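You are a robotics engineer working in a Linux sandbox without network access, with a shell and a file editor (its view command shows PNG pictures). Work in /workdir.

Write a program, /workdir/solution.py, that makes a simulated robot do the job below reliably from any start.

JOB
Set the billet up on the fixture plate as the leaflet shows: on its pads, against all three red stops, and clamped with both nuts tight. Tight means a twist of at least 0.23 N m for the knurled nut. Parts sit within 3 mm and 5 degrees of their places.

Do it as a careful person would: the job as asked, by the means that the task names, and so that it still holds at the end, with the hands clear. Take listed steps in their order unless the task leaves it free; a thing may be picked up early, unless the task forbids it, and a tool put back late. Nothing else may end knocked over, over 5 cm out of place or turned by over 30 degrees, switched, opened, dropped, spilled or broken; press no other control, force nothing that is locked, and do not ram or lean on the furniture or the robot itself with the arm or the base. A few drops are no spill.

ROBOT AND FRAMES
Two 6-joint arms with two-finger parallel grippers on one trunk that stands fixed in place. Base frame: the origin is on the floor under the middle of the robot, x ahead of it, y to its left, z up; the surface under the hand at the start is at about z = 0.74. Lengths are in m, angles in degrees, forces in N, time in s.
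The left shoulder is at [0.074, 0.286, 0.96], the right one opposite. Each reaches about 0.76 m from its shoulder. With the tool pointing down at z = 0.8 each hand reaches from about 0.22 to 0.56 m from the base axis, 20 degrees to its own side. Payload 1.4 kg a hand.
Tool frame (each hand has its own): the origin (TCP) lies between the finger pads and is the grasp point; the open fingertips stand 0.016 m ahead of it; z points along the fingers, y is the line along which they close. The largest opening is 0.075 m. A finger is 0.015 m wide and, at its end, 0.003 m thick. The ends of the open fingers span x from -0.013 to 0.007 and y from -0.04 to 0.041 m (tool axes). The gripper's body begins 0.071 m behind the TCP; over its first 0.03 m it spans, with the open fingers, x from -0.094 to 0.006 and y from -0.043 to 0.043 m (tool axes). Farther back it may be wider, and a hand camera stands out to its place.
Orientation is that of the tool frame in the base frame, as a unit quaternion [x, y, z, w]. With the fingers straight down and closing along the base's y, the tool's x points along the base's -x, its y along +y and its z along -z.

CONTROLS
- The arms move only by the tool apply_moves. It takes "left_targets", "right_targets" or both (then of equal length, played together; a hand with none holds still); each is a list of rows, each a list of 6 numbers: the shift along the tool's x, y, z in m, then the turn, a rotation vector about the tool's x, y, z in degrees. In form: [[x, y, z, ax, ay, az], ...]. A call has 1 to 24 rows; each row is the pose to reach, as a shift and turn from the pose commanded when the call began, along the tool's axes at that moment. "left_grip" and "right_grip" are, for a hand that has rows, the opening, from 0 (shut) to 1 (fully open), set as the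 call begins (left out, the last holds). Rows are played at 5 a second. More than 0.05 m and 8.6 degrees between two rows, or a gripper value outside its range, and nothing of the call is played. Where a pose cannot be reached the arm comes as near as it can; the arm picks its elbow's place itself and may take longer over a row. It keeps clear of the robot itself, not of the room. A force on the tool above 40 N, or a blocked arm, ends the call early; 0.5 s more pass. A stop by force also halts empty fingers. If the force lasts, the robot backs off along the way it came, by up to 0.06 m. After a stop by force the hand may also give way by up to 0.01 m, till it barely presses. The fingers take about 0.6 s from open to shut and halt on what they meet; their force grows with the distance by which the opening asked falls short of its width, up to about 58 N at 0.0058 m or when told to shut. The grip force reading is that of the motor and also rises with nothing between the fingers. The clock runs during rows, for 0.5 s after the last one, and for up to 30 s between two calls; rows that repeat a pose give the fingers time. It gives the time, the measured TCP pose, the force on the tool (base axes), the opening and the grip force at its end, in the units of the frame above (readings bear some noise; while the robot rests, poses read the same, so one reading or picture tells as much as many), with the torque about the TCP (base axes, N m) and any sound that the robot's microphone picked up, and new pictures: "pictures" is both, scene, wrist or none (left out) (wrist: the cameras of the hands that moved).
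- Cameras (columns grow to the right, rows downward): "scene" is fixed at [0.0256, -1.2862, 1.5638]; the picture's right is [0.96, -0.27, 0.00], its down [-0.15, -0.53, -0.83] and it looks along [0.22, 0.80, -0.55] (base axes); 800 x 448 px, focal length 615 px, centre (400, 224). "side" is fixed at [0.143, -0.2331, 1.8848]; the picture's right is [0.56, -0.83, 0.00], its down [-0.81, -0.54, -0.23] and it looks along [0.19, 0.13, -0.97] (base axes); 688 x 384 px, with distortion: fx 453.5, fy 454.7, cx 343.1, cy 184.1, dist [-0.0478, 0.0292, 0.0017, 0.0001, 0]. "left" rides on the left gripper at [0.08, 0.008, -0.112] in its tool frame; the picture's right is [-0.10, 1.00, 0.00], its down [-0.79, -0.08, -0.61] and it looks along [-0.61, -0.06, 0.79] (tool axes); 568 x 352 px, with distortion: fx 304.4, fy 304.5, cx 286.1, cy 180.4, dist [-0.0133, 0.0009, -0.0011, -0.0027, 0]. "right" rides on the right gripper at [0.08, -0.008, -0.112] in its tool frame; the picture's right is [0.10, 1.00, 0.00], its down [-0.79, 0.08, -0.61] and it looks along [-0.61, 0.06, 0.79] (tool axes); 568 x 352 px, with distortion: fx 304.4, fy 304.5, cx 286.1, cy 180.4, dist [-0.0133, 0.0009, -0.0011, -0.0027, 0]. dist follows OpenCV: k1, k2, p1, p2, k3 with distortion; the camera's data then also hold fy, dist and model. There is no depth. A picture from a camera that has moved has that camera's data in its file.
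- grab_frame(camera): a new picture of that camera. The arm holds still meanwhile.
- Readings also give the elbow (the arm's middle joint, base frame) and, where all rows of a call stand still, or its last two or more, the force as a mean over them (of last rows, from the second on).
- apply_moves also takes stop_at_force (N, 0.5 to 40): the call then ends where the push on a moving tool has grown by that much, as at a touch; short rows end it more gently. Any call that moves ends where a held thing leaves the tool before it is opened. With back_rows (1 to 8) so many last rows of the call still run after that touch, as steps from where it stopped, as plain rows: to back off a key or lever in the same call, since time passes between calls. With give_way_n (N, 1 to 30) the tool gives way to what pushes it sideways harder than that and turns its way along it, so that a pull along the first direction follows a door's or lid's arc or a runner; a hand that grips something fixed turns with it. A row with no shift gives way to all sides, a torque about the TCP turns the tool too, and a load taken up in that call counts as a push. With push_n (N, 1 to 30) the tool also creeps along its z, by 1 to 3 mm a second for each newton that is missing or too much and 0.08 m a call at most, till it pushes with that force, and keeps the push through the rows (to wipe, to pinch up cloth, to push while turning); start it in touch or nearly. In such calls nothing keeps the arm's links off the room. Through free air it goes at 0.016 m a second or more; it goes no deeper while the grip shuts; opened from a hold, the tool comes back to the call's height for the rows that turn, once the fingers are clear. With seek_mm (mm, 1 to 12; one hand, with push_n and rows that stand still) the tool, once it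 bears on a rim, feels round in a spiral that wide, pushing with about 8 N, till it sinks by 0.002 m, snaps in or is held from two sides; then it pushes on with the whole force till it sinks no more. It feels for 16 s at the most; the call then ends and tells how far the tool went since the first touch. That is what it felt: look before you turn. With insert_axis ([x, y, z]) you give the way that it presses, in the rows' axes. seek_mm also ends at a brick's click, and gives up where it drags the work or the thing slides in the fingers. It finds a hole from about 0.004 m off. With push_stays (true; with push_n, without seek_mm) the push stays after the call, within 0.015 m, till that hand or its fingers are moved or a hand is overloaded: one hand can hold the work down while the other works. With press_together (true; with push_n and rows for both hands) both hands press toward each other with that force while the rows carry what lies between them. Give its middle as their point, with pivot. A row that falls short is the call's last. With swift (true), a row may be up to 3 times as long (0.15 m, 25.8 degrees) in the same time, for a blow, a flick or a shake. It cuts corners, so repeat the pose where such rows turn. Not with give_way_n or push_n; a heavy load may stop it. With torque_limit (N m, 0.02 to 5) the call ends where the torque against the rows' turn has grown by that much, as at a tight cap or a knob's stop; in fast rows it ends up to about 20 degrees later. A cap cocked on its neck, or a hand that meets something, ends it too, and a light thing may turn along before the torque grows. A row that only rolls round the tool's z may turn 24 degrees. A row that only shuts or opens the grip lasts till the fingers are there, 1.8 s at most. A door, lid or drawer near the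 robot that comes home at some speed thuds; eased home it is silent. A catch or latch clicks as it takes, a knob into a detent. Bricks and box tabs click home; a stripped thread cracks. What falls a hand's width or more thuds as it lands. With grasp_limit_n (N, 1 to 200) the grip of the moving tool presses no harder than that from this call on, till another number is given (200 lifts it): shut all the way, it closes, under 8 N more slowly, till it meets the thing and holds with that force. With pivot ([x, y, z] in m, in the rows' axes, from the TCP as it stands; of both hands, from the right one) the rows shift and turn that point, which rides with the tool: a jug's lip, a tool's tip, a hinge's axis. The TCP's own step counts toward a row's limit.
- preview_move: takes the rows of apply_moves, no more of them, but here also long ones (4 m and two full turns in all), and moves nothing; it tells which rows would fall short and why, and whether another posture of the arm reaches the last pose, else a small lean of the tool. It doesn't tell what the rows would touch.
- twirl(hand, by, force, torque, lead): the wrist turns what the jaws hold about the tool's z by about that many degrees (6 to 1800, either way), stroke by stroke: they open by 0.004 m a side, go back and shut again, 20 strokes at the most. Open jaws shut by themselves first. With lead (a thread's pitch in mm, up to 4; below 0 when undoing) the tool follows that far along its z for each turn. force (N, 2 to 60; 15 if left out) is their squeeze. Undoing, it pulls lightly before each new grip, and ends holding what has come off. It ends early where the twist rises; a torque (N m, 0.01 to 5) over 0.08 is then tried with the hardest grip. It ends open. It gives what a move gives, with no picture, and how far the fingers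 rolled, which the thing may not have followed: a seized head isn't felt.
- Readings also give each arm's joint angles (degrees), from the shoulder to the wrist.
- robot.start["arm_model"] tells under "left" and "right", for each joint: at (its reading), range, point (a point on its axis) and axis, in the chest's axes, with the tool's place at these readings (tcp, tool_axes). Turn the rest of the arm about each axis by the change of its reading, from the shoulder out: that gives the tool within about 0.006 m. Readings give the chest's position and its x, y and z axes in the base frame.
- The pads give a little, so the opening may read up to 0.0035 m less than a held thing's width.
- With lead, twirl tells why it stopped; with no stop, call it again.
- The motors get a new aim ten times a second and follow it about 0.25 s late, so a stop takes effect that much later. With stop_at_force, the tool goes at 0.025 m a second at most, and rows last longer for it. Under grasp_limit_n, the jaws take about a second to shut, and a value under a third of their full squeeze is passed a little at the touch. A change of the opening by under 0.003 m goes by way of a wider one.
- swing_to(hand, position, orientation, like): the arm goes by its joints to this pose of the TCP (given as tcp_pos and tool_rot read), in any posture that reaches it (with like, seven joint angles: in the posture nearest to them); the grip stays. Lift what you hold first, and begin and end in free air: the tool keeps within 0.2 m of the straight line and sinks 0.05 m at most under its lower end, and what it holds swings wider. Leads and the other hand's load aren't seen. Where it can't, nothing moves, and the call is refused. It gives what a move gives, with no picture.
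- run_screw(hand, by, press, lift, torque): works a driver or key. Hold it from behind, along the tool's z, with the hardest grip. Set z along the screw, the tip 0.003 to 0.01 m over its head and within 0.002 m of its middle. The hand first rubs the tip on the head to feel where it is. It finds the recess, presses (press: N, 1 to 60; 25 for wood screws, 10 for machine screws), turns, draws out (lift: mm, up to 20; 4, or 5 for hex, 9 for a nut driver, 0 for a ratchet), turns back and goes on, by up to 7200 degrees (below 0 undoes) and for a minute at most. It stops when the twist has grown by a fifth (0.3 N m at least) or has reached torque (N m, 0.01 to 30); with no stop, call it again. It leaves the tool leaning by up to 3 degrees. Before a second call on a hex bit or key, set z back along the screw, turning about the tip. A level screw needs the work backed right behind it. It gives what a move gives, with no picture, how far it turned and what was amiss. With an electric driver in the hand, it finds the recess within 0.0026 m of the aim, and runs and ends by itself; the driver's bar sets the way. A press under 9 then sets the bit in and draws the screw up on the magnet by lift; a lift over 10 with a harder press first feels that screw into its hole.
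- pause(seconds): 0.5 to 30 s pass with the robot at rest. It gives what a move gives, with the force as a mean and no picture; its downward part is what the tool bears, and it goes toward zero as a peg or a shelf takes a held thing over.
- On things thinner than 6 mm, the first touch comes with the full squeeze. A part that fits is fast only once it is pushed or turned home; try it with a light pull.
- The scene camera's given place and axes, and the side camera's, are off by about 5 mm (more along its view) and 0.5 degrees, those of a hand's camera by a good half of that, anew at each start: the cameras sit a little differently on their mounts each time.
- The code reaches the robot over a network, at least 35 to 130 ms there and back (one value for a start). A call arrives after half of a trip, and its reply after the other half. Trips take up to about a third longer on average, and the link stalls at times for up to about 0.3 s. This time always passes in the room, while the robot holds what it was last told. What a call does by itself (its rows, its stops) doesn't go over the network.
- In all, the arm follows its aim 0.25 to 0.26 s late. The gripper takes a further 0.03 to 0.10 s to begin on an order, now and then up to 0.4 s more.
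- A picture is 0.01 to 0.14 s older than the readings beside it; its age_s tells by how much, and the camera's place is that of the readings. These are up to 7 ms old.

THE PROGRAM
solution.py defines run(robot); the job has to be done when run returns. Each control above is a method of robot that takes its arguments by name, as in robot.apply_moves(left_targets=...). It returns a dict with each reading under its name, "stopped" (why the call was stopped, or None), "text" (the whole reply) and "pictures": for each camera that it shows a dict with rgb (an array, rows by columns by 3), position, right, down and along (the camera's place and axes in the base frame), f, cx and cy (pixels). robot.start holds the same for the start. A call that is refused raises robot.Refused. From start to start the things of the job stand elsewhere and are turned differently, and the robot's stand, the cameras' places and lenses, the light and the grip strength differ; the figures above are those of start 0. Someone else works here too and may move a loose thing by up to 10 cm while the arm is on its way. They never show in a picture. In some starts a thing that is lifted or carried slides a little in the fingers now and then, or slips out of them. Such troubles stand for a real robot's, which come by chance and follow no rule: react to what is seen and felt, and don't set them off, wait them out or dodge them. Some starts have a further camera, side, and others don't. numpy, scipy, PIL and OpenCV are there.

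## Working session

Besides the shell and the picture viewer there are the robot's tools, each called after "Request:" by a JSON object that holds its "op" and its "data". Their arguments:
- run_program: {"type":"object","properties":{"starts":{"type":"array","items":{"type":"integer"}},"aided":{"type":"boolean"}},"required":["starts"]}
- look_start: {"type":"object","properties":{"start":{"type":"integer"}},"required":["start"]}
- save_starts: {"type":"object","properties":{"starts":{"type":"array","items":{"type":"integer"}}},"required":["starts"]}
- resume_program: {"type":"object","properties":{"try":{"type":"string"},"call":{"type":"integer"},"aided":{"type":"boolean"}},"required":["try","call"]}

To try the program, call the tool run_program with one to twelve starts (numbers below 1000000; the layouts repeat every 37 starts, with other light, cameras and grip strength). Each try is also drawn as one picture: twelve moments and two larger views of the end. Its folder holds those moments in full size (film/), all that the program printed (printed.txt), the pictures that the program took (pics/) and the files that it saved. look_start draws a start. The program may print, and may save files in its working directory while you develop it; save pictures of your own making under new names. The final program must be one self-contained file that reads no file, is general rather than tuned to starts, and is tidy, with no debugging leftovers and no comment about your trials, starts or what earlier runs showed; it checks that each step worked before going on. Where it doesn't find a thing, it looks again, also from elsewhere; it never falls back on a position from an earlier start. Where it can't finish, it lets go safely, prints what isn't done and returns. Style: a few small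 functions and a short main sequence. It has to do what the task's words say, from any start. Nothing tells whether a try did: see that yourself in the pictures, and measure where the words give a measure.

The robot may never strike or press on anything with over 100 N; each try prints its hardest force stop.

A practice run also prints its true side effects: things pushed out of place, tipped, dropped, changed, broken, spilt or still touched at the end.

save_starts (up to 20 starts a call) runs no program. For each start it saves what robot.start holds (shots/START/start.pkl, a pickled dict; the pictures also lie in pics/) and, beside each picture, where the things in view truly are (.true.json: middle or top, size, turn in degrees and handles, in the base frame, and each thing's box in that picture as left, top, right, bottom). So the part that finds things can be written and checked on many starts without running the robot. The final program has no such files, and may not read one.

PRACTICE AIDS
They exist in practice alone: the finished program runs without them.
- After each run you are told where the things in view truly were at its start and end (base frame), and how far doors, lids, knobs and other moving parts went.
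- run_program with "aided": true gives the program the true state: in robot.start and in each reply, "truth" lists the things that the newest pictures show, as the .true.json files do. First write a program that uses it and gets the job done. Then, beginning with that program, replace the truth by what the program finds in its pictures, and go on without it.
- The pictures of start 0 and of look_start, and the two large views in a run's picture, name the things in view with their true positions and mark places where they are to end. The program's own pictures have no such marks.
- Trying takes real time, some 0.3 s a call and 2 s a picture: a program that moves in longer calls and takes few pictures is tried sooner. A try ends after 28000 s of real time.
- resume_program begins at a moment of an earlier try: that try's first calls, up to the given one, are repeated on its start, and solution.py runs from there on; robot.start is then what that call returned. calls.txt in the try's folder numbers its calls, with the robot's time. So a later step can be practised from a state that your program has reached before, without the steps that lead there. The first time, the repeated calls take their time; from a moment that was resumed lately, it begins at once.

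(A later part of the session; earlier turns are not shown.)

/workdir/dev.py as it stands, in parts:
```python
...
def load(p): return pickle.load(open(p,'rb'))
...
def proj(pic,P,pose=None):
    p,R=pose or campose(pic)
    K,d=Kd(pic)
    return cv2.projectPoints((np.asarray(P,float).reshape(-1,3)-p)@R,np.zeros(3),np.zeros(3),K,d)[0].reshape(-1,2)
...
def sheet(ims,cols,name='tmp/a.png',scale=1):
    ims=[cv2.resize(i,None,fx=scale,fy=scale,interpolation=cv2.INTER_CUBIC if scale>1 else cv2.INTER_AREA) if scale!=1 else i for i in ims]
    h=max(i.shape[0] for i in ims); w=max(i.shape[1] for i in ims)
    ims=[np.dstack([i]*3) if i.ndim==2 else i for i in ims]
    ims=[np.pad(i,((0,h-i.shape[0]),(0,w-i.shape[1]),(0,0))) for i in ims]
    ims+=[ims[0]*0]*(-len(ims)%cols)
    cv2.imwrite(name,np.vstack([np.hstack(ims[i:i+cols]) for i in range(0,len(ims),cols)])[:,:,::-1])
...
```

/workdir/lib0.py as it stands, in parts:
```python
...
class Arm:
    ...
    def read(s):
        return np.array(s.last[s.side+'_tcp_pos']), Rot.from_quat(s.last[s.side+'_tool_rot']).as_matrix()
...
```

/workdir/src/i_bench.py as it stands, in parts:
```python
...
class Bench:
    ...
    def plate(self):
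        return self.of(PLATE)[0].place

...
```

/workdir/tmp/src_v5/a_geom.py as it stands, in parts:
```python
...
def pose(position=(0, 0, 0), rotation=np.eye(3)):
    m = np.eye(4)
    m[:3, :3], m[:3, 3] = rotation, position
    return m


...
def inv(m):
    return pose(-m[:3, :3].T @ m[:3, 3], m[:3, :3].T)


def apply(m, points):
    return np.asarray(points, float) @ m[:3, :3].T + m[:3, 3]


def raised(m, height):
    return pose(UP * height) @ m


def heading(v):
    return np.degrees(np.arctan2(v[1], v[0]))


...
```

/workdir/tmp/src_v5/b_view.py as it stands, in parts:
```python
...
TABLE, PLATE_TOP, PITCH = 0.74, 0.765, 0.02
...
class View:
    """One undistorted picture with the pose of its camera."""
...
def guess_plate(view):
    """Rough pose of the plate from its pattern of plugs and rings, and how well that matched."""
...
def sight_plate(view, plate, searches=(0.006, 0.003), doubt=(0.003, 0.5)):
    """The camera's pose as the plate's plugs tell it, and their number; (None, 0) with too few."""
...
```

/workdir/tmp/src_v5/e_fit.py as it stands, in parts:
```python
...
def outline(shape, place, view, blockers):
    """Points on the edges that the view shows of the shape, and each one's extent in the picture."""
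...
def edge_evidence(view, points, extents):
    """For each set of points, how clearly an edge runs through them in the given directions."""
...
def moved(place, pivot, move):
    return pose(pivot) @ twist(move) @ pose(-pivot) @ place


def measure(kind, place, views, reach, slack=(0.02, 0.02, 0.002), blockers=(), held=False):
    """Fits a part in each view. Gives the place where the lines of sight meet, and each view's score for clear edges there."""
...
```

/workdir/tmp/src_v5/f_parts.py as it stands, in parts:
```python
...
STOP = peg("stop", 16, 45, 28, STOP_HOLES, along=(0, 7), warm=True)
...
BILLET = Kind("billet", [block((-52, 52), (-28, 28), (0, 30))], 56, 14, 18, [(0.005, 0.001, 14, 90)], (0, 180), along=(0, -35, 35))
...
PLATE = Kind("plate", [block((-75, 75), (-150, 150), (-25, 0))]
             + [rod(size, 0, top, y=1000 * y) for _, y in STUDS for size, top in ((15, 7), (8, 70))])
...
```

Request:
{"op": "run_program", "data": {"starts": [1000,1001,1002,1003,1004,1005,1006,1007,1008]}}

```text
start 1000: the program ran to its end; ended at 2167 s after 1022 calls; force stops 0; side effects: none; picture: runs/036_start1000/film.png
truly, at the start (base frame, m): rest pad middle [0.29, 0.199, 0.753], turned -173.0 degrees; rest pad middle [0.331, 0.218, 0.76], turned -176.0 degrees; rest pad middle [0.237, 0.117, 0.753], turned 134.0 degrees; stop pin middle [0.422, 0.283, 0.762], turned 109.0 degrees; stop pin middle [0.357, 0.037, 0.762], turned -147.0 degrees; stop pin middle [0.538, 0.121, 0.762], turned 111.0 degrees; heel pillar middle [0.255, 0.033, 0.769], turned 174.0 degrees; heel pillar middle [0.232, -0.036, 0.769], turned -138.0 degrees; flat billet middle [0.539, -0.073, 0.755], turned 116.0 degrees; strap clamp middle [0.237,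 -0.286, 0.746], turned 94.0 degrees; clamp washer middle [0.546, -0.355, 0.76], turned -70.0 degrees; strap clamp middle [0.361, -0.408, 0.746], turned -148.0 degrees; clamp washer middle [0.565, -0.408, 0.76], turned -70.0 degrees; knurled nut middle [0.587, -0.284, 0.75], turned 120.0 degrees; knurled nut middle [0.484, -0.329, 0.75], turned -176.0 degrees; locator rack middle [0.407, 0.157, 0.75], turned -80.0 degrees
truly, at the end (base frame, m): rest pad middle [0.35, -0.11, 0.764], turned 82.0 degrees; rest pad middle [0.37, -0.19, 0.764], turned 149.0 degrees; stop pin middle [0.411, -0.19, 0.774], turned -175.0 degrees; stop pin middle [0.411, -0.13, 0.774], turned 81.0 degrees; heel pillar middle [0.37, -0.27, 0.779], turned 69.0 degrees; heel pillar middle [0.37, -0.03, 0.779], turned -138.0 degrees; flat billet middle [0.375, -0.15, 0.793], turned 90.0 degrees; strap clamp middle [0.371, -0.067, 0.814], turned 90.0 degrees; clamp washer middle [0.37, -0.07, 0.822], turned -39.0 degrees; strap clamp middle [0.369, -0.233, 0.814], turned -90.0 degrees; clamp washer middle [0.37, -0.23, 0.822], turned -40.0 degrees; knurled nut middle [0.37, -0.23, 0.835], turned -89.0 degrees; knurled nut middle [0.37, -0.07, 0.835], turned -126.0 degrees; washer stand middle [0.552, -0.38, 0.751], turned -71.0 degrees; locator rack middle [0.407, 0.157, 0.75], turned -80.0 degrees
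The billet is set up and clamped.

start 1001: the program ran to its end; ended at 1926 s after 918 calls; force stops 0; side effects: none; picture: runs/036_start1001/film.png
truly, at the start (base frame, m): rest pad middle [0.39, 0.355, 0.753], turned 75.0 degrees; rest pad middle [0.449, 0.186, 0.76], turned -13.0 degrees; rest pad middle [0.426, 0.116, 0.753], turned 58.0 degrees; stop pin middle [0.366, 0.14, 0.762], turned 38.0 degrees; stop pin middle [0.371, 0.061, 0.762], turned -113.0 degrees; stop pin middle [0.663, 0.061, 0.762], turned 68.0 degrees; heel pillar middle [0.614, 0.066, 0.769], turned -94.0 degrees; heel pillar middle [0.378, 0.248, 0.769], turned 55.0 degrees; flat billet middle [0.605, -0.152, 0.755], turned 111.0 degrees; strap clamp middle [0.356, -0.319, 0.746], turned -112.0 degrees; clamp washer middle [0.579, -0.289, 0.76], turned -119.0 degrees; strap clamp middle [0.428, -0.456, 0.746], turned -21.0 degrees; clamp washer middle [0.552, -0.338, 0.76], turned -119.0 degrees; knurled nut middle [0.429, -0.337, 0.75], turned -11.0 degrees; knurled nut middle [0.707, -0.367, 0.75], turned 22.0 degrees; washer stand middle [0.565, -0.314, 0.751], turned -119.0 degrees
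truly, at the end (base frame, m): rest pad middle [0.49, -0.01, 0.764], turned 15.0 degrees; rest pad middle [0.47, -0.09, 0.764], turned -58.0 degrees; rest pad middle [0.45, -0.01, 0.764], turned 59.0 degrees; stop pin middle [0.511, -0.03, 0.774], turned 8.0 degrees; stop pin middle [0.47, 0.011, 0.774], turned -67.0 degrees; stop pin middle [0.51, -0.09, 0.774], turned 67.0 degrees; heel pillar middle [0.47, 0.07, 0.78], turned -124.0 degrees; heel pillar middle [0.47, -0.17, 0.779], turned 41.0 degrees; flat billet middle [0.475, -0.049, 0.793], turned -91.0 degrees; strap clamp middle [0.47, -0.137, 0.814], turned -90.0 degrees; clamp washer middle [0.47, 0.03, 0.822], turned -75.0 degrees; strap clamp middle [0.47, 0.033, 0.814], turned 90.0 degrees; clamp washer middle [0.469, -0.13, 0.822], turned -103.0 degrees; knurled nut middle [0.47, -0.13, 0.835], turned 20.0 degrees; knurled nut middle [0.47, 0.03, 0.835], turned 88.0 degrees; locator rack middle [0.503, 0.261, 0.75], turned -73.0 degrees
The billet is set up and clamped.

start 1002: the program ran to its end; ended at 1788 s after 816 calls; force stops 0; side effects: none; picture: runs/036_start1002/film.png
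truly, at the start (base frame, m): rest pad middle [0.232, 0.146, 0.753], turned 179.0 degrees; rest pad middle [0.254, 0.092, 0.753], turned -94.0 degrees; rest pad middle [0.353, 0.077, 0.753], turned -145.0 degrees; stop pin middle [0.376, 0.334, 0.762], turned -64.0 degrees; stop pin middle [0.242, -0.014, 0.762], turned 85.0 degrees; stop pin middle [0.259, -0.129, 0.762], turned 24.0 degrees; heel pillar middle [0.237, 0.233, 0.769], turned -144.0 degrees; heel pillar middle [0.562, -0.026, 0.769], turned -41.0 degrees; flat billet middle [0.553, -0.13, 0.755], turned 72.0 degrees; strap clamp middle [0.256, -0.433, 0.746], turned -98.0 degrees; clamp washer middle [0.52, -0.363, 0.76], turned -63.0 degrees; strap clamp middle [0.333, -0.367, 0.746], turned 111.0 degrees; clamp washer middle [0.546, -0.413, 0.76], turned -63.0 degrees; knurled nut middle [0.292, -0.281, 0.75], turned -113.0 degrees; knurled nut middle [0.455, -0.363, 0.75], turned -98.0 degrees; locator rack middle [0.39, 0.19, 0.75], turned -90.0 degrees
truly, at the end (base frame, m): rest pad middle [0.35, -0.06, 0.764], turned 149.0 degrees; rest pad middle [0.39, -0.06, 0.764], turned -79.0 degrees; rest pad middle [0.37, -0.14, 0.764], turned 170.0 degrees; stop pin middle [0.37, -0.039, 0.774], turned -137.0 degrees; stop pin middle [0.411, -0.14, 0.774], turned -7.0 degrees; heel pillar middle [0.37, 0.02, 0.78], turned 142.0 degrees; heel pillar middle [0.37, -0.22, 0.779], turned 4.0 degrees; flat billet middle [0.374, -0.099, 0.793], turned 89.0 degrees; strap clamp middle [0.371, -0.017, 0.814], turned 90.0 degrees; clamp washer middle [0.369, -0.18, 0.822], turned -32.0 degrees; strap clamp middle [0.37, -0.187, 0.814], turned -89.0 degrees; clamp washer middle [0.37, -0.021, 0.822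], turned 42.0 degrees; knurled nut middle [0.37, -0.02, 0.835], turned -93.0 degrees; knurled nut middle [0.37, -0.18, 0.835], turned -67.0 degrees; washer stand middle [0.532, -0.388, 0.751], turned -63.0 degrees; locator rack middle [0.39, 0.19, 0.75], turned -90.0 degrees
The billet is set up and clamped.

start 1003: the program ran to its end; ended at 1854 s after 852 calls; force stops 0; side effects: none; picture: runs/036_start1003/film.png
truly, at the start (base frame, m): rest pad middle [0.238, 0.353, 0.753], turned -120.0 degrees; rest pad middle [0.4, 0.187, 0.753], turned -41.0 degrees; rest pad middle [0.227, 0.094, 0.753], turned 118.0 degrees; stop pin middle [0.596, 0.347, 0.762], turned -165.0 degrees; stop pin middle [0.539, 0.171, 0.762], turned -92.0 degrees; stop pin middle [0.473, 0.162, 0.762], turned 121.0 degrees; heel pillar middle [0.287, 0.364, 0.769], turned -176.0 degrees; heel pillar middle [0.496, 0.116, 0.769], turned 140.0 degrees; flat billet middle [0.548, -0.061, 0.755], turned -47.0 degrees; strap clamp middle [0.286, -0.205, 0.746], turned 71.0 degrees; clamp washer middle [0.552, -0.192, 0.76], turned -120.0 degrees; strap clamp middle [0.289, -0.351, 0.746], turned -103.0 degrees; clamp washer middle [0.523, -0.241, 0.76], turned -120.0 degrees; knurled nut middle [0.487, -0.332, 0.75], turned -35.0 degrees; knurled nut middle [0.564, -0.321, 0.75], turned 97.0 degrees; locator rack middle [0.39, 0.29, 0.75], turned -90.0 degrees
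truly, at the end (base frame, m): rest pad middle [0.35, 0.04, 0.764], turned 131.0 degrees; rest pad middle [0.39, 0.04, 0.764], turned -87.0 degrees; rest pad middle [0.37, -0.04, 0.764], turned 133.0 degrees; stop pin middle [0.411, 0.02, 0.774], turned 153.0 degrees; stop pin middle [0.41, -0.04, 0.774], turned -121.0 degrees; stop pin middle [0.37, 0.06, 0.774], turned 122.0 degrees; heel pillar middle [0.37, 0.12, 0.779], turned 79.0 degrees; heel pillar middle [0.37, -0.12, 0.779], turned 95.0 degrees; flat billet middle [0.375, 0.0, 0.793], turned -91.0 degrees; strap clamp middle [0.371, 0.085, 0.814], turned 89.0 degrees; clamp washer middle [0.37, 0.08, 0.822], turned -93.0 degrees; strap clamp middle [0.37, -0.087, 0.814], turned -89.0 degrees; clamp washer middle [0.369, -0.08, 0.822], turned -91.0 degrees; knurled nut middle [0.37, -0.08, 0.835], turned 0.0 degrees; knurled nut middle [0.37, 0.08, 0.835], turned 144.0 degrees; locator rack middle [0.39, 0.29, 0.75], turned -90.0 degrees
The billet is set up and clamped.

start 1004: the program ran to its end; ended at 1915 s after 865 calls; force stops 0; side effects: none; picture: runs/036_start1004/film.png
truly, at the start (base frame, m): rest pad middle [0.32, 0.384, 0.753], turned 70.0 degrees; rest pad middle [0.404, 0.26, 0.761], turned -91.0 degrees; rest pad middle [0.286, 0.039, 0.753], turned -90.0 degrees; stop pin middle [0.287, 0.329, 0.762], turned 173.0 degrees; stop pin middle [0.441, 0.157, 0.748], turned -179.0 degrees; stop pin middle [0.311, 0.152, 0.762], turned -73.0 degrees; heel pillar middle [0.592, 0.14, 0.769], turned -119.0 degrees; heel pillar middle [0.52, -0.051, 0.769], turned -108.0 degrees; flat billet middle [0.583, -0.163, 0.755], turned -22.0 degrees; strap clamp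 middle [0.308, -0.392, 0.746], turned 51.0 degrees; clamp washer middle [0.569, -0.305, 0.76], turned -64.0 degrees; strap clamp middle [0.396, -0.298, 0.746], turned 169.0 degrees; clamp washer middle [0.594, -0.355, 0.76], turned -64.0 degrees; knurled nut middle [0.463, -0.231, 0.75], turned 17.0 degrees; knurled nut middle [0.461, -0.403, 0.75], turned -175.0 degrees; locator rack middle [0.454, 0.259, 0.75], turned -91.0 degrees
truly, at the end (base frame, m): rest pad middle [0.44, -0.01, 0.764], turned 26.0 degrees; rest pad middle [0.4, -0.01, 0.764], turned -151.0 degrees; rest pad middle [0.42, -0.09, 0.764], turned -105.0 degrees; stop pin middle [0.42, 0.011, 0.774], turned 114.0 degrees; stop pin middle [0.461, -0.09, 0.774], turned 22.0 degrees; stop pin middle [0.461, -0.03, 0.774], turned -101.0 degrees; heel pillar middle [0.42, 0.07, 0.779], turned -179.0 degrees; heel pillar middle [0.42, -0.17, 0.78], turned -47.0 degrees; flat billet middle [0.425, -0.049, 0.793], turned 90.0 degrees; strap clamp middle [0.421, 0.034, 0.814], turned 90.0 degrees; clamp washer middle [0.42, -0.131, 0.822], turned -34.0 degrees; strap clamp middle [0.421, -0.137, 0.814], turned -90.0 degrees; clamp washer middle [0.42, 0.03, 0.822], turned -19.0 degrees; knurled nut middle [0.42, -0.13, 0.835], turned 154.0 degrees; knurled nut middle [0.42, 0.03, 0.835], turned -110.0 degrees; locator rack middle [0.454, 0.259, 0.75], turned -91.0 degrees
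The billet is set up and clamped.

start 1005: the program ran to its end; ended at 1960 s after 884 calls; force stops 0; side effects: none; picture: runs/036_start1005/film.png
truly, at the start (base frame, m): rest pad middle [0.461, 0.247, 0.753], turned -91.0 degrees; rest pad middle [0.186, 0.227, 0.753], turned -68.0 degrees; rest pad middle [0.184, 0.112, 0.753], turned -124.0 degrees; stop pin middle [0.51, 0.333, 0.762], turned 90.0 degrees; stop pin middle [0.446, 0.183, 0.762], turned 37.0 degrees; stop pin middle [0.351, 0.111, 0.762], turned 119.0 degrees; heel pillar middle [0.526, 0.181, 0.769], turned -12.0 degrees; heel pillar middle [0.207, 0.344, 0.769], turned 154.0 degrees; flat billet middle [0.475, 0.105, 0.755], turned -13.0 degrees; strap clamp middle [0.222, -0.176, 0.746], turned -80.0 degrees; clamp washer middle [0.459, -0.324, 0.76], turned -70.0 degrees; strap clamp middle [0.261, -0.296, 0.746], turned 101.0 degrees; clamp washer middle [0.479, -0.377, 0.76], turned -70.0 degrees; knurled nut middle [0.45, -0.074, 0.75], turned -146.0 degrees; knurled nut middle [0.355, -0.409, 0.75], turned 15.0 degrees; locator rack middle [0.34, 0.24, 0.75], turned -90.0 degrees
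truly, at the end (base frame, m): rest pad middle [0.32, -0.09, 0.764], turned 39.0 degrees; rest pad middle [0.3, -0.01, 0.764], turned -157.0 degrees; rest pad middle [0.34, -0.01, 0.764], turned -108.0 degrees; stop pin middle [0.361, -0.03, 0.774], turned 45.0 degrees; stop pin middle [0.36, -0.09, 0.774], turned 38.0 degrees; stop pin middle [0.32, 0.011, 0.774], turned 169.0 degrees; heel pillar middle [0.32, -0.17, 0.78], turned -72.0 degrees; heel pillar middle [0.32, 0.07, 0.779], turned 80.0 degrees; flat billet middle [0.325, -0.049, 0.793], turned -91.0 degrees; strap clamp middle [0.32, 0.036, 0.814], turned 90.0 degrees; clamp washer middle [0.321, 0.03, 0.822], turned -24.0 degrees; strap clamp middle [0.319, -0.137, 0.814], turned -90.0 degrees; clamp washer middle [0.319, -0.13, 0.822], turned -26.0 degrees; knurled nut middle [0.32, 0.03, 0.835], turned -127.0 degrees; knurled nut middle [0.32, -0.13, 0.835], turned 71.0 degrees; locator rack middle [0.34, 0.24, 0.75], turned -90.0 degrees
The billet is set up and clamped.

start 1006: the program ran to its end; ended at 1852 s after 843 calls; force stops 0; side effects: none; picture: runs/036_start1006/film.png
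truly, at the start (base frame, m): rest pad middle [0.209, 0.132, 0.753], turned -158.0 degrees; rest pad middle [0.292, 0.149, 0.761], turned -92.0 degrees; rest pad middle [0.244, 0.023, 0.753], turned 10.0 degrees; stop pin middle [0.296, 0.029, 0.762], turned 171.0 degrees; stop pin middle [0.188, 0.04, 0.762], turned 137.0 degrees; stop pin middle [0.437, -0.017, 0.762], turned 132.0 degrees; heel pillar middle [0.459, 0.065, 0.769], turned 152.0 degrees; heel pillar middle [0.512, -0.001, 0.769], turned 174.0 degrees; flat billet middle [0.469, -0.236, 0.755], turned 66.0 degrees; strap clamp middle [0.28, -0.355, 0.746], turned -47.0 degrees; clamp washer middle [0.454, -0.366, 0.76], turned -95.0 degrees; strap clamp middle [0.226, -0.462, 0.746], turned -28.0 degrees; clamp washer middle [0.449, -0.422, 0.76], turned -95.0 degrees; knurled nut middle [0.355, -0.479, 0.75], turned -135.0 degrees; knurled nut middle [0.325, -0.608, 0.75], turned -11.0 degrees; washer stand middle [0.452, -0.394, 0.751], turned -95.0 degrees
truly, at the end (base frame, m): rest pad middle [0.34, -0.11, 0.764], turned -173.0 degrees; rest pad middle [0.3, -0.11, 0.764], turned -152.0 degrees; rest pad middle [0.32, -0.19, 0.764], turned -35.0 degrees; stop pin middle [0.361, -0.13, 0.774], turned 139.0 degrees; stop pin middle [0.32, -0.087, 0.776], turned -136.0 degrees; stop pin middle [0.36, -0.19, 0.774], turned 101.0 degrees; heel pillar middle [0.32, -0.03, 0.779], turned 91.0 degrees; heel pillar middle [0.32, -0.27, 0.78], turned -141.0 degrees; flat billet middle [0.325, -0.147, 0.793], turned 89.0 degrees; strap clamp middle [0.32, -0.066, 0.814], turned 90.0 degrees; clamp washer middle [0.32, -0.069, 0.822], turned -35.0 degrees; strap clamp middle [0.32, -0.237, 0.813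], turned -89.0 degrees; clamp washer middle [0.319, -0.23, 0.821], turned -62.0 degrees; knurled nut middle [0.32, -0.23, 0.834], turned 8.0 degrees; knurled nut middle [0.32, -0.07, 0.835], turned 89.0 degrees; washer stand middle [0.45, -0.394, 0.751], turned -94.0 degrees
The billet is set up and clamped.

start 1007: the program ran to its end; ended at 1811 s after 837 calls; force stops 0; side effects: none; picture: runs/036_start1007/film.png
truly, at the start (base frame, m): rest pad middle [0.365, 0.377, 0.753], turned 100.0 degrees; rest pad middle [0.424, 0.237, 0.761], turned -99.0 degrees; rest pad middle [0.331, 0.122, 0.753], turned 170.0 degrees; stop pin middle [0.473, 0.353, 0.762], turned 160.0 degrees; stop pin middle [0.348, 0.191, 0.762], turned -7.0 degrees; stop pin middle [0.608, 0.076, 0.762], turned 42.0 degrees; heel pillar middle [0.295, 0.078, 0.769], turned -142.0 degrees; heel pillar middle [0.659, -0.056, 0.769], turned 160.0 degrees; flat billet middle [0.568, -0.003, 0.755], turned 149.0 degrees; strap clamp middle [0.305, -0.28, 0.746], turned -77.0 degrees; clamp washer middle [0.556, -0.338, 0.76], turned -73.0 degrees; strap clamp middle [0.392, -0.25, 0.746], turned 32.0 degrees; clamp washer middle [0.573, -0.392, 0.76], turned -73.0 degrees; knurled nut middle [0.549, -0.253, 0.75], turned -73.0 degrees; knurled nut middle [0.322, -0.403, 0.75], turned -50.0 degrees; locator rack middle [0.474, 0.229, 0.75], turned -99.0 degrees
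truly, at the end (base frame, m): rest pad middle [0.4, -0.01, 0.764], turned -159.0 degrees; rest pad middle [0.44, -0.01, 0.764], turned -175.0 degrees; stop pin middle [0.461, -0.03, 0.774], turned 117.0 degrees; stop pin middle [0.42, 0.01, 0.774], turned -36.0 degrees; stop pin middle [0.461, -0.09, 0.774], turned 27.0 degrees; heel pillar middle [0.42, 0.07, 0.779], turned 173.0 degrees; heel pillar middle [0.42, -0.17, 0.779], turned 175.0 degrees; flat billet middle [0.425, -0.049, 0.793], turned 90.0 degrees; strap clamp middle [0.42, -0.137, 0.814], turned -89.0 degrees; clamp washer middle [0.419, -0.13, 0.822], turned -42.0 degrees; strap clamp middle [0.421, 0.037, 0.814], turned 89.0 degrees; clamp washer middle [0.42, 0.03, 0.822], turned -12.0 degrees; knurled nut middle [0.42, 0.03, 0.835], turned -29.0 degrees; knurled nut middle [0.42, -0.13, 0.835], turned -2.0 degrees; locator rack middle [0.473, 0.229, 0.75], turned -99.0 degrees; washer stand middle [0.562, -0.364, 0.751], turned -73.0 degrees
The billet is set up and clamped.

start 1008: the program ran to its end; ended at 1875 s after 864 calls; force stops 0; side effects: none; picture: runs/036_start1008/film.png
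truly, at the start (base frame, m): rest pad middle [0.49, 0.356, 0.753], turned -4.0 degrees; rest pad middle [0.344, 0.285, 0.753], turned -128.0 degrees; rest pad middle [0.292, 0.103, 0.753], turned 155.0 degrees; stop pin middle [0.509, 0.031, 0.762], turned -32.0 degrees; stop pin middle [0.296, -0.005, 0.762], turned 151.0 degrees; stop pin middle [0.59, 0.065, 0.762], turned 44.0 degrees; heel pillar middle [0.557, 0.114, 0.769], turned -20.0 degrees; heel pillar middle [0.513, -0.092, 0.769], turned 25.0 degrees; flat billet middle [0.609, -0.029, 0.755], turned -137.0 degrees; strap clamp middle [0.324, -0.315, 0.746], turned -108.0 degrees; clamp washer middle [0.638, -0.292, 0.76], turned -94.0 degrees; strap clamp middle [0.401, -0.398, 0.746], turned -89.0 degrees; clamp washer middle [0.635, -0.348, 0.76], turned -94.0 degrees; knurled nut middle [0.388, -0.281, 0.75], turned -84.0 degrees; knurled nut middle [0.515, -0.366, 0.75], turned -64.0 degrees; locator rack middle [0.46, 0.243, 0.75], turned -105.0 degrees
truly, at the end (base frame, m): rest pad middle [0.4, -0.01, 0.764], turned -80.0 degrees; rest pad middle [0.42, -0.09, 0.764], turned -41.0 degrees; rest pad middle [0.44, -0.01, 0.764], turned 80.0 degrees; stop pin middle [0.461, -0.03, 0.774], turned -45.0 degrees; stop pin middle [0.42, 0.011, 0.774], turned -170.0 degrees; stop pin middle [0.46, -0.09, 0.774], turned 28.0 degrees; heel pillar middle [0.42, 0.07, 0.78], turned -93.0 degrees; heel pillar middle [0.42, -0.17, 0.779], turned 24.0 degrees; flat billet middle [0.425, -0.049, 0.793], turned -90.0 degrees; strap clamp middle [0.419, -0.133, 0.814], turned -90.0 degrees; clamp washer middle [0.42, 0.03, 0.822], turned -50.0 degrees; strap clamp middle [0.42, 0.034, 0.814], turned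 89.0 degrees; clamp washer middle [0.419, -0.13, 0.822], turned -63.0 degrees; knurled nut middle [0.42, 0.03, 0.835], turned -17.0 degrees; knurled nut middle [0.42, -0.13, 0.835], turned -16.0 degrees; locator rack middle [0.46, 0.243, 0.75], turned -105.0 degrees
The billet is set up and clamped.
```

View /workdir/runs/036_start1006/film.png

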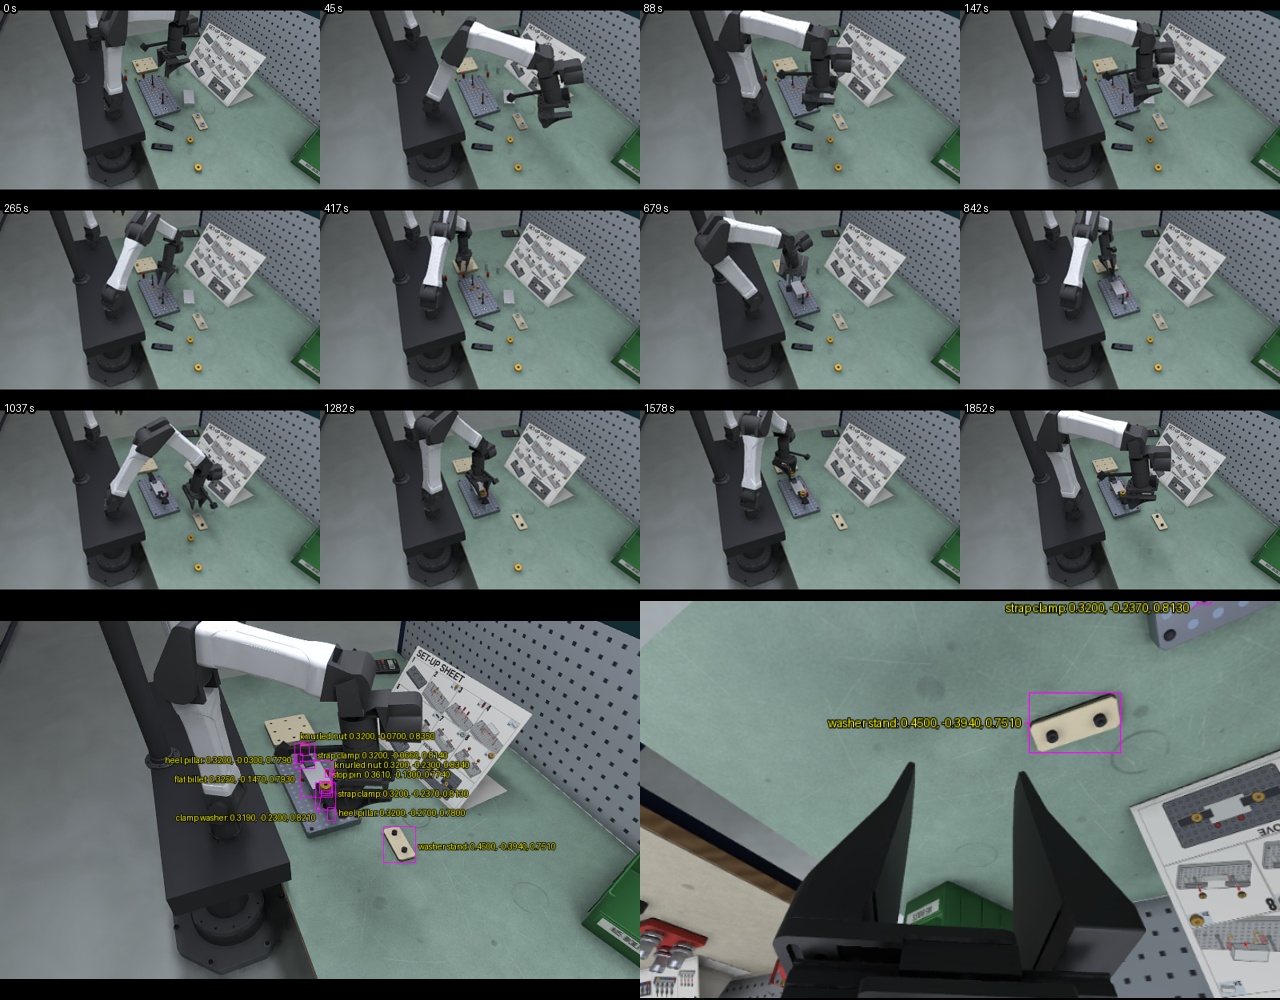

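```bash
cd /workdir && cp solution.py tmp/sol_036.py; ls runs/036_start1006 runs/036_start1006/film | head -40; ls runs/036_start1006/pics | wc -l; head -5 runs/036_start1006/calls.txt
```

```text
runs/036_start1006:
calls.txt
film
film.png
pics
printed.txt
solution.py

runs/036_start1006/film:
00_0s.png
01_45s.png
02_88s.png
03_147s.png
04_265s.png
05_417s.png
06_679s.png
07_842s.png
08_1037s.png
09_1282s.png
10_1578s.png
11_1852s.png
312
1 0.8 s apply_moves
2 1.7 s swing_to
3 3.7 s apply_moves
4 4.5 s apply_moves
5 5.4 s swing_to
```

```bash
cd /workdir && ls runs/036_start1006/pics | grep png | tr '\n' ' ' | cut -c1-3000; echo; sed -n 300,420p runs/036_start1006/calls.txt | tr '\n' ';' | sed 's/ s apply_moves//g' | cut -c1-2500; sed -n 1,60p dev.py
```

```text
000_left.png 000_right.png 000_scene.png 000_side.png 009_right.png 012_right.png 014_right.png 017_right.png 019_right.png 022_right.png 024_right.png 027_right.png 029_right.png 032_right.png 034_right.png 037_right.png 039_right.png 042_right.png 045_left.png 048_left.png 050_left.png 053_left.png 055_left.png 058_left.png 061_left.png 063_left.png 065_left.png 068_left.png 070_left.png 073_left.png 075_left.png 078_left.png 083_right.png 087_right.png 091_right.png 094_right.png 098_right.png 102_right.png 106_right.png 111_left.png 114_left.png 117_left.png 119_left.png 122_left.png 124_left.png 126_left.png 131_right.png 134_right.png 138_right.png 147_right.png 155_right.png 159_right.png 164_left.png 167_left.png 170_left.png 179_left.png 190_left.png 192_left.png 198_right.png 202_right.png 205_right.png 215_right.png 223_right.png 227_right.png 231_right.png 234_right.png 238_right.png 246_right.png 255_right.png 258_right.png 260_right.png 264_right.png 268_right.png 275_right.png 284_right.png 287_right.png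 291_right.png 297_right.png 300_right.png 309_right.png 321_right.png 325_right.png 329_right.png 331_right.png 335_right.png 338_right.png 340_right.png 342_right.png 346_right.png 348_right.png 351_right.png 354_right.png 364_right.png 377_right.png 379_right.png 384_left.png 387_left.png 391_left.png 396_left.png 406_left.png 409_left.png 415_right.png 420_right.png 423_right.png 430_right.png 437_right.png 440_right.png 444_right.png 446_right.png 449_right.png 452_right.png 460_right.png 472_right.png 474_right.png 477_right.png 479_right.png 482_right.png 486_right.png 497_right.png 499_right.png 501_right.png 503_right.png 505_right.png 508_right.png 511_right.png 521_right.png 531_right.png 533_right.png 537_right.png 541_right.png 544_right.png 552_right.png 560_right.png 562_right.png 564_right.png 569_right.png 573_right.png 579_right.png 587_right.png 589_right.png 591_right.png 594_right.png 598_right.png 607_right.png 618_right.png 731_right.png 734_right.png 737_right.png 740_right.png 744_right.png 752_right.png 766_right.png 872_right.png 874_right.png 876_right.png 893_right.png 

300 616.0;301 616.9;302 618.3;303 621.3;304 622.2;305 625.1;306 628.0;307 628.9;308 631.2;309 633.3;310 635.3;311 636.8;312 638.6;313 640.2;314 642.6;315 643.5;316 644.3;317 646.7;318 649.4;319 651.6;320 654.3;321 657.3;322 658.4;323 660.6;324 661.9;325 663.3;326 665.6;327 667.1;328 670.2;329 671.0;330 673.5;331 674.4;332 679.2;333 683.3;334 686.8;335 687.7;336 689.0;337 692.9;338 693.7;339 696.4;340 698.3;341 701.3;342 702.2;343 703.7;344 705.3;345 706.2;346 709.1;347 710.0;348 712.0;349 714.0;350 716.1;351 717.5;352 719.6;353 720.5;354 725.4;355 726.6;356 727.5;357 728.9;358 732.9;359 733.8;360 737.0;361 741.1;362 746.6;363 748.2;364 749.2;365 750.1;366 751.5;367 752.8;368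 757.3;369 758.1;370 760.9;371 764.1;372 764.9;373 767.2;374 768.8;375 770.5;376 771.6;377 774.4;378 775.5;379 776.3;380 778.3;381 780.6;382 782.6;383 784.1;384 786.1;385 790.3;386 791.1;387 792.4;388 795.0;389 795.9;390 799.2;391 800.9;392 801.7;393 806.1;394 806.9;395 808.4;396 810.6;397 811.5;398 815.1;399 817.4;400 818.2;401 820.6;402 822.6;403 824.2;404 826.2;405 828.0;406 833.2;407 834.1;408 834.9;409 836.9;410 839.1;411 841.6;412 843.8;413 845.9;414 849.0;415 850.4;416 852.6;417 854.0;418 856.8;419 857.6;420 861.5;
import numpy as np, cv2, pickle, glob, json
from scipy.spatial.transform import Rotation as Rot
np.set_printoptions(precision=4, suppress=True, linewidth=200)
def load(p): return pickle.load(open(p,'rb'))
def Kd(pic): return np.array([[pic['f'],0,pic['cx']],[0,pic.get('fy',pic['f']),pic['cy']],[0,0,1.]]), np.array(pic.get('dist',np.zeros(5)),float)
def campose(pic):
    R=np.array([pic['right'],pic['down'],pic['along']]).T
    u,_,v=np.linalg.svd(R)
    return np.array(pic['position']),u@v
def proj(pic,P,pose=None):
    p,R=pose or campose(pic)
    K,d=Kd(pic)
    return cv2.projectPoints((np.asarray(P,float).reshape(-1,3)-p)@R,np.zeros(3),np.zeros(3),K,d)[0].reshape(-1,2)
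def bird(pic,z,xs,ys,pose=None):
    X,Y=np.meshgrid(xs,ys,indexing='ij')
    uv=proj(pic,np.c_[X.ravel(),Y.ravel(),np.full(X.size,z)],pose).reshape(*X.shape,2).astype(np.float32)
    return cv2.remap(pic['rgb'],uv[...,0],uv[...,1],cv2.INTER_CUBIC)
def sheet(ims,cols,name='tmp/a.png',scale=1):
    ims=[cv2.resize(i,None,fx=scale,fy=scale,interpolation=cv2.INTER_CUBIC if scale>1 else cv2.INTER_AREA) if scale!=1 else i for i in ims]
    h=max(i.shape[0] for i in ims); w=max(i.shape[1] for i in ims)
    ims=[np.dstack([i]*3) if i.ndim==2 else i for i in ims]
    ims=[np.pad(i,((0,h-i.shape[0]),(0,w-i.shape[1]),(0,0))) for i in ims]
    ims+=[ims[0]*0]*(-len(ims)%cols)
    cv2.imwrite(name,np.vstack([np.hstack(ims[i:i+cols]) for i in range(0,len(ims),cols)])[:,:,::-1])
def show(run,name='tmp/a.png',cols=3,sel=None,crop=None,scale=1):
    L=[l for l in load(glob.glob(f'runs/{run}_*/log.pkl')[0]) if l.get('pictures')]
    ims=[]
    for i,l in enumerate(L):
        if sel is not None and i not in sel: continue
        for k,p in l['pictures'].items():
            im=p['rgb']
            if crop: im=im[crop[0]:crop[1],crop[2]:crop[3]]
            im=cv2.resize(im,None,fx=scale,fy=scale,interpolation=cv2.INTER_CUBIC)
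            cv2.putText(im,f"{i} {l['tag']}",(4,14),0,.5,(255,255,0),1); ims.append(im)
    sheet(ims,cols,name)
def overlay(v,pts,h=50,size=300,centre=None):
    uv=v.project(pts); u,w=(uv.mean(0) if centre is None else v.project(centre)).astype(int); u=int(np.clip(u,-100,660)); w=int(np.clip(w,-100,450))
    im=np.pad(v.rgb,((300,300),(300,300),(0,0)))[w+300-h:w+300+h,u+300-h:u+300+h]
    im=(255*(cv2.resize(im,(size,size),interpolation=cv2.INTER_CUBIC)/255)**.7).astype(np.uint8)
    for a,b in (uv-[u-h,w-h]+.5)*size/2/h-.5: cv2.circle(im,(round(a),round(b)),1,(0,255,255),-1)
    return im
```

```bash
cd /workdir && cat > tmp/pp.py <<'EOF'
from dev import *
def pp(run,calls,point,h=0.07,size=320,cols=4,name='tmp/a.png'):
    ims=[]
    for c in calls:
        for f in glob.glob(f'runs/{run}/pics/{c:03d}_*.png'):
            rgb=cv2.imread(f)[:,:,::-1]; J=json.load(open(f[:-4]+'.json'))
            try: uv=proj(J,[point])[0]
            except Exception as e: print(J); raise
            r=int(h*J['f']/np.linalg.norm(np.array(J['position'])-point)); u,v=np.clip(uv,[0,0],[568,352]).astype(int)
            im=np.pad(rgb,((400,400),(400,400),(0,0)))[v+400-r:v+400+r,u+400-r:u+400+r]
            im=(255*(cv2.resize(im,(size,size),interpolation=cv2.INTER_CUBIC)/255)**.75).astype(np.uint8); cv2.putText(im,str(c),(4,16),0,.6,(255,255,0),2); ims.append(im)
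    sheet(ims,cols,name)
EOF
(cat tmp/pp.py; echo "pp('036_start1006',[321,325,329,331,335,338,340,342,346,348,351,354,364,377,379,384],np.array([.32,-.11,.79]),.08)") | python -
```

```text
(no output)
```

View /workdir/tmp/a.png

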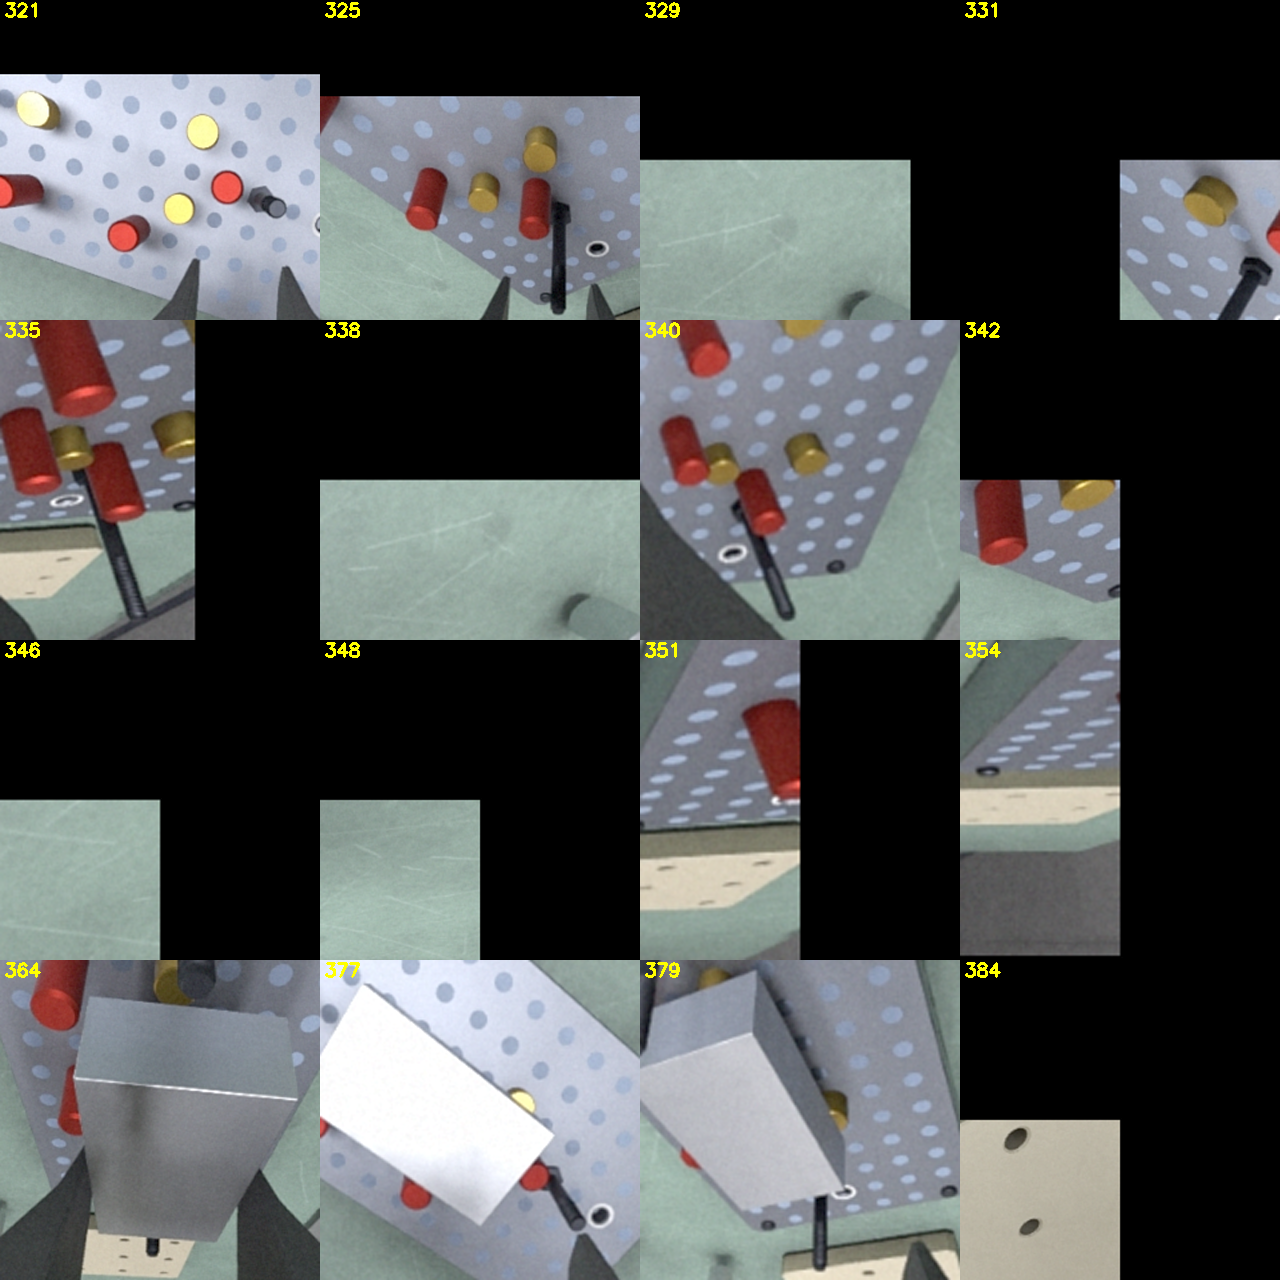

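```bash
cd /workdir && (cat tmp/pp.py; echo "pp('036_start1006',[377,396,406,409,437,440,444,472,474,477,497,499,501,503,531,533,560,562,587,589,618,731,734,766],np.array([.32,-.09,.785]),.04,size=210,cols=6)") | python -
```

```text
(no output)
```

View /workdir/tmp/a.png

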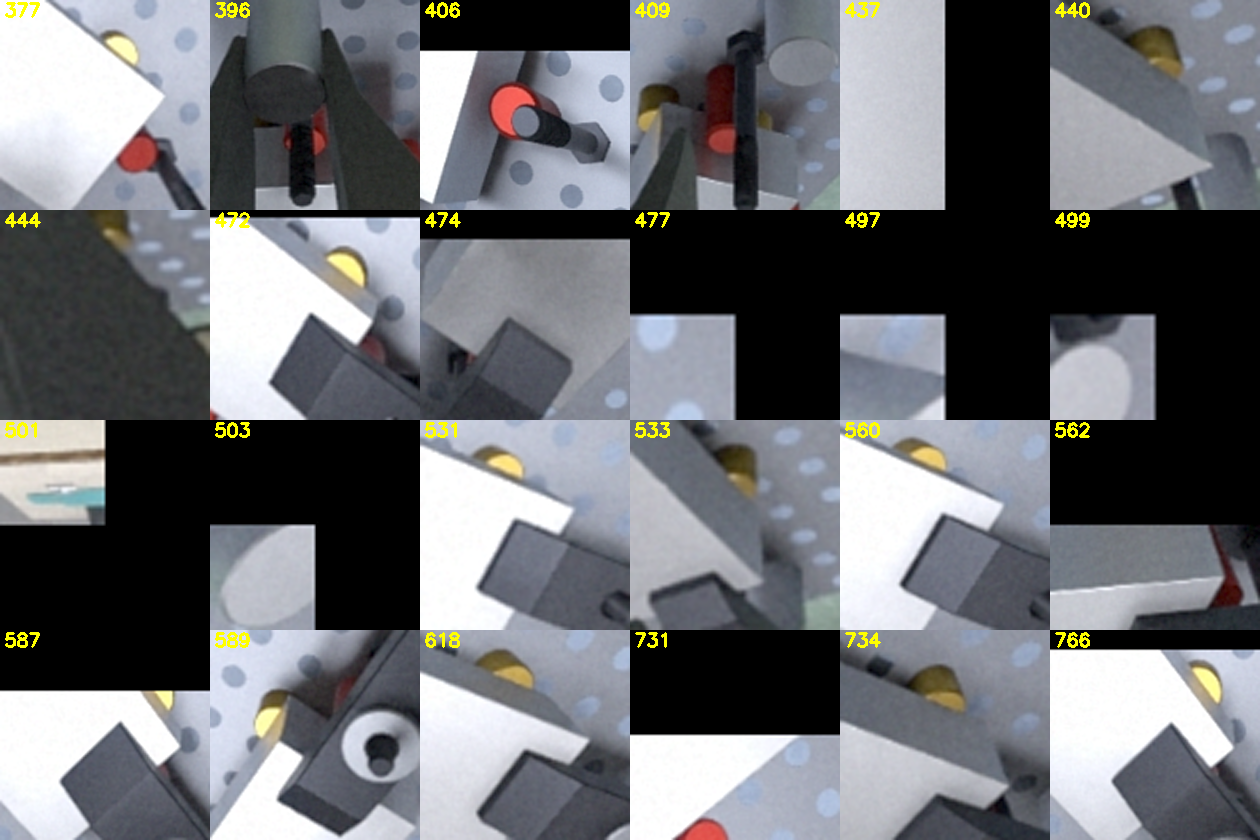

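```bash
cd /workdir && cat > tmp/uv.py <<'EOF'
exec(open('lg.py').read())
import json
def uview(run,c,plate,opening=.075):
    f=glob.glob(f'runs/{run}/pics/{c:03d}_*.png')[0]; J=json.load(open(f[:-4]+'.json')); J['rgb']=cv2.imread(f)[:,:,::-1].copy()
    v=View(J); side=f.split('_')[-1][:-4]
    sc,g=guess_plate(v); cam,n=sight_plate(v,g,(0.008,0.006,0.003),(0.03,6))
    if cam is None: return None
    v.pose=plate@inv(g)@cam; v.n=n
    v.tool=raised(v.pose,1); v.opening=opening
    class A: table=(0,0,-1)
    v.arm=A
    return v
def tiltfit(kind,place,vs,blockers):
    def sc(x):
        p=moved(place,apply(place,[0,0,.007]),np.r_[0,0,x[2],x[0],x[1],0]); s=0
        for v in vs:
            pts,ext=outline(kind.shape,p,v,blockers)
            if len(pts)>4: s+=edge_evidence(v,pts[None],ext)[0]*np.linalg.norm(ext,axis=1).sum()
        return s
    G=[(sc((a,b,z)),a,b,z) for a in range(-14,8,2) for b in range(-6,8,2) for z in (0,.001,.002,.003)]
    return sorted(G)[::-1][:4]
EOF
(cat tmp/uv.py; cat <<'EOF'
P=pose([.32,-.15,PLATE_TOP]); R='036_start1006'
for cs in ([321,325],[377,379],[406,409],[437,440]):
    vs=[v for v in (uview(R,c,P) for c in cs) if v is not None]; print(cs,[v.n for v in vs])
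    bl=[(s,P) for s in PLATE.shape]
    if cs[0]>330 and vs:
        pl,s=measure(BILLET,P@BILLET.seats[0],vs,.004,(.02,.02,.001)); print('billet',np.round(1000*(inv(P)@pl)[:3,3],1),heading(pl[:,0]),s); bl+=[(BILLET.shape[0],pl)]
    if vs: print(tiltfit(STOP,P@STOP.seats[2],vs,bl))
EOF
) | python -
```

```text
[321, 325] [48, 30]
[(540.2957436858264, 0, 2, 0), (531.7093784741987, 0, 0, 0), (504.40054745796726, 0, 2, 0.001), (497.47952715299607, 0, 0, 0.001)]
[377, 379] []
[406, 409] []
[437, 440] [21]
billet [ 5.6 -4.8 14. ] 89.56540018342544 [1.32]
[(0, 6, 6, 0.003), (0, 6, 6, 0.002), (0, 6, 6, 0.001), (0, 6, 6, 0)]
```

```bash
cd /workdir && cat > solution.py <<'EOF'
def run(robot):
    for t in robot.start.get('truth') or []:
        if t['name'] in ('stop pin','flat billet','rest pad'): print(t['name'],t['centre'],t['yaw'],t['tilt'])
EOF
sed -n 350,380p runs/036_start1006/calls.txt | tr '\n' ';'
```

```text
350 716.1 s apply_moves;351 717.5 s apply_moves;352 719.6 s apply_moves;353 720.5 s apply_moves;354 725.4 s apply_moves;355 726.6 s apply_moves;356 727.5 s apply_moves;357 728.9 s apply_moves;358 732.9 s apply_moves;359 733.8 s apply_moves;360 737.0 s apply_moves;361 741.1 s apply_moves;362 746.6 s apply_moves;363 748.2 s apply_moves;364 749.2 s apply_moves;365 750.1 s apply_moves;366 751.5 s apply_moves;367 752.8 s apply_moves;368 757.3 s apply_moves;369 758.1 s apply_moves;370 760.9 s apply_moves;371 764.1 s apply_moves;372 764.9 s apply_moves;373 767.2 s apply_moves;374 768.8 s apply_moves;375 770.5 s apply_moves;376 771.6 s apply_moves;377 774.4 s apply_moves;378 775.5 s apply_moves;379 776.3 s apply_moves;380 778.3 s apply_moves;
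```

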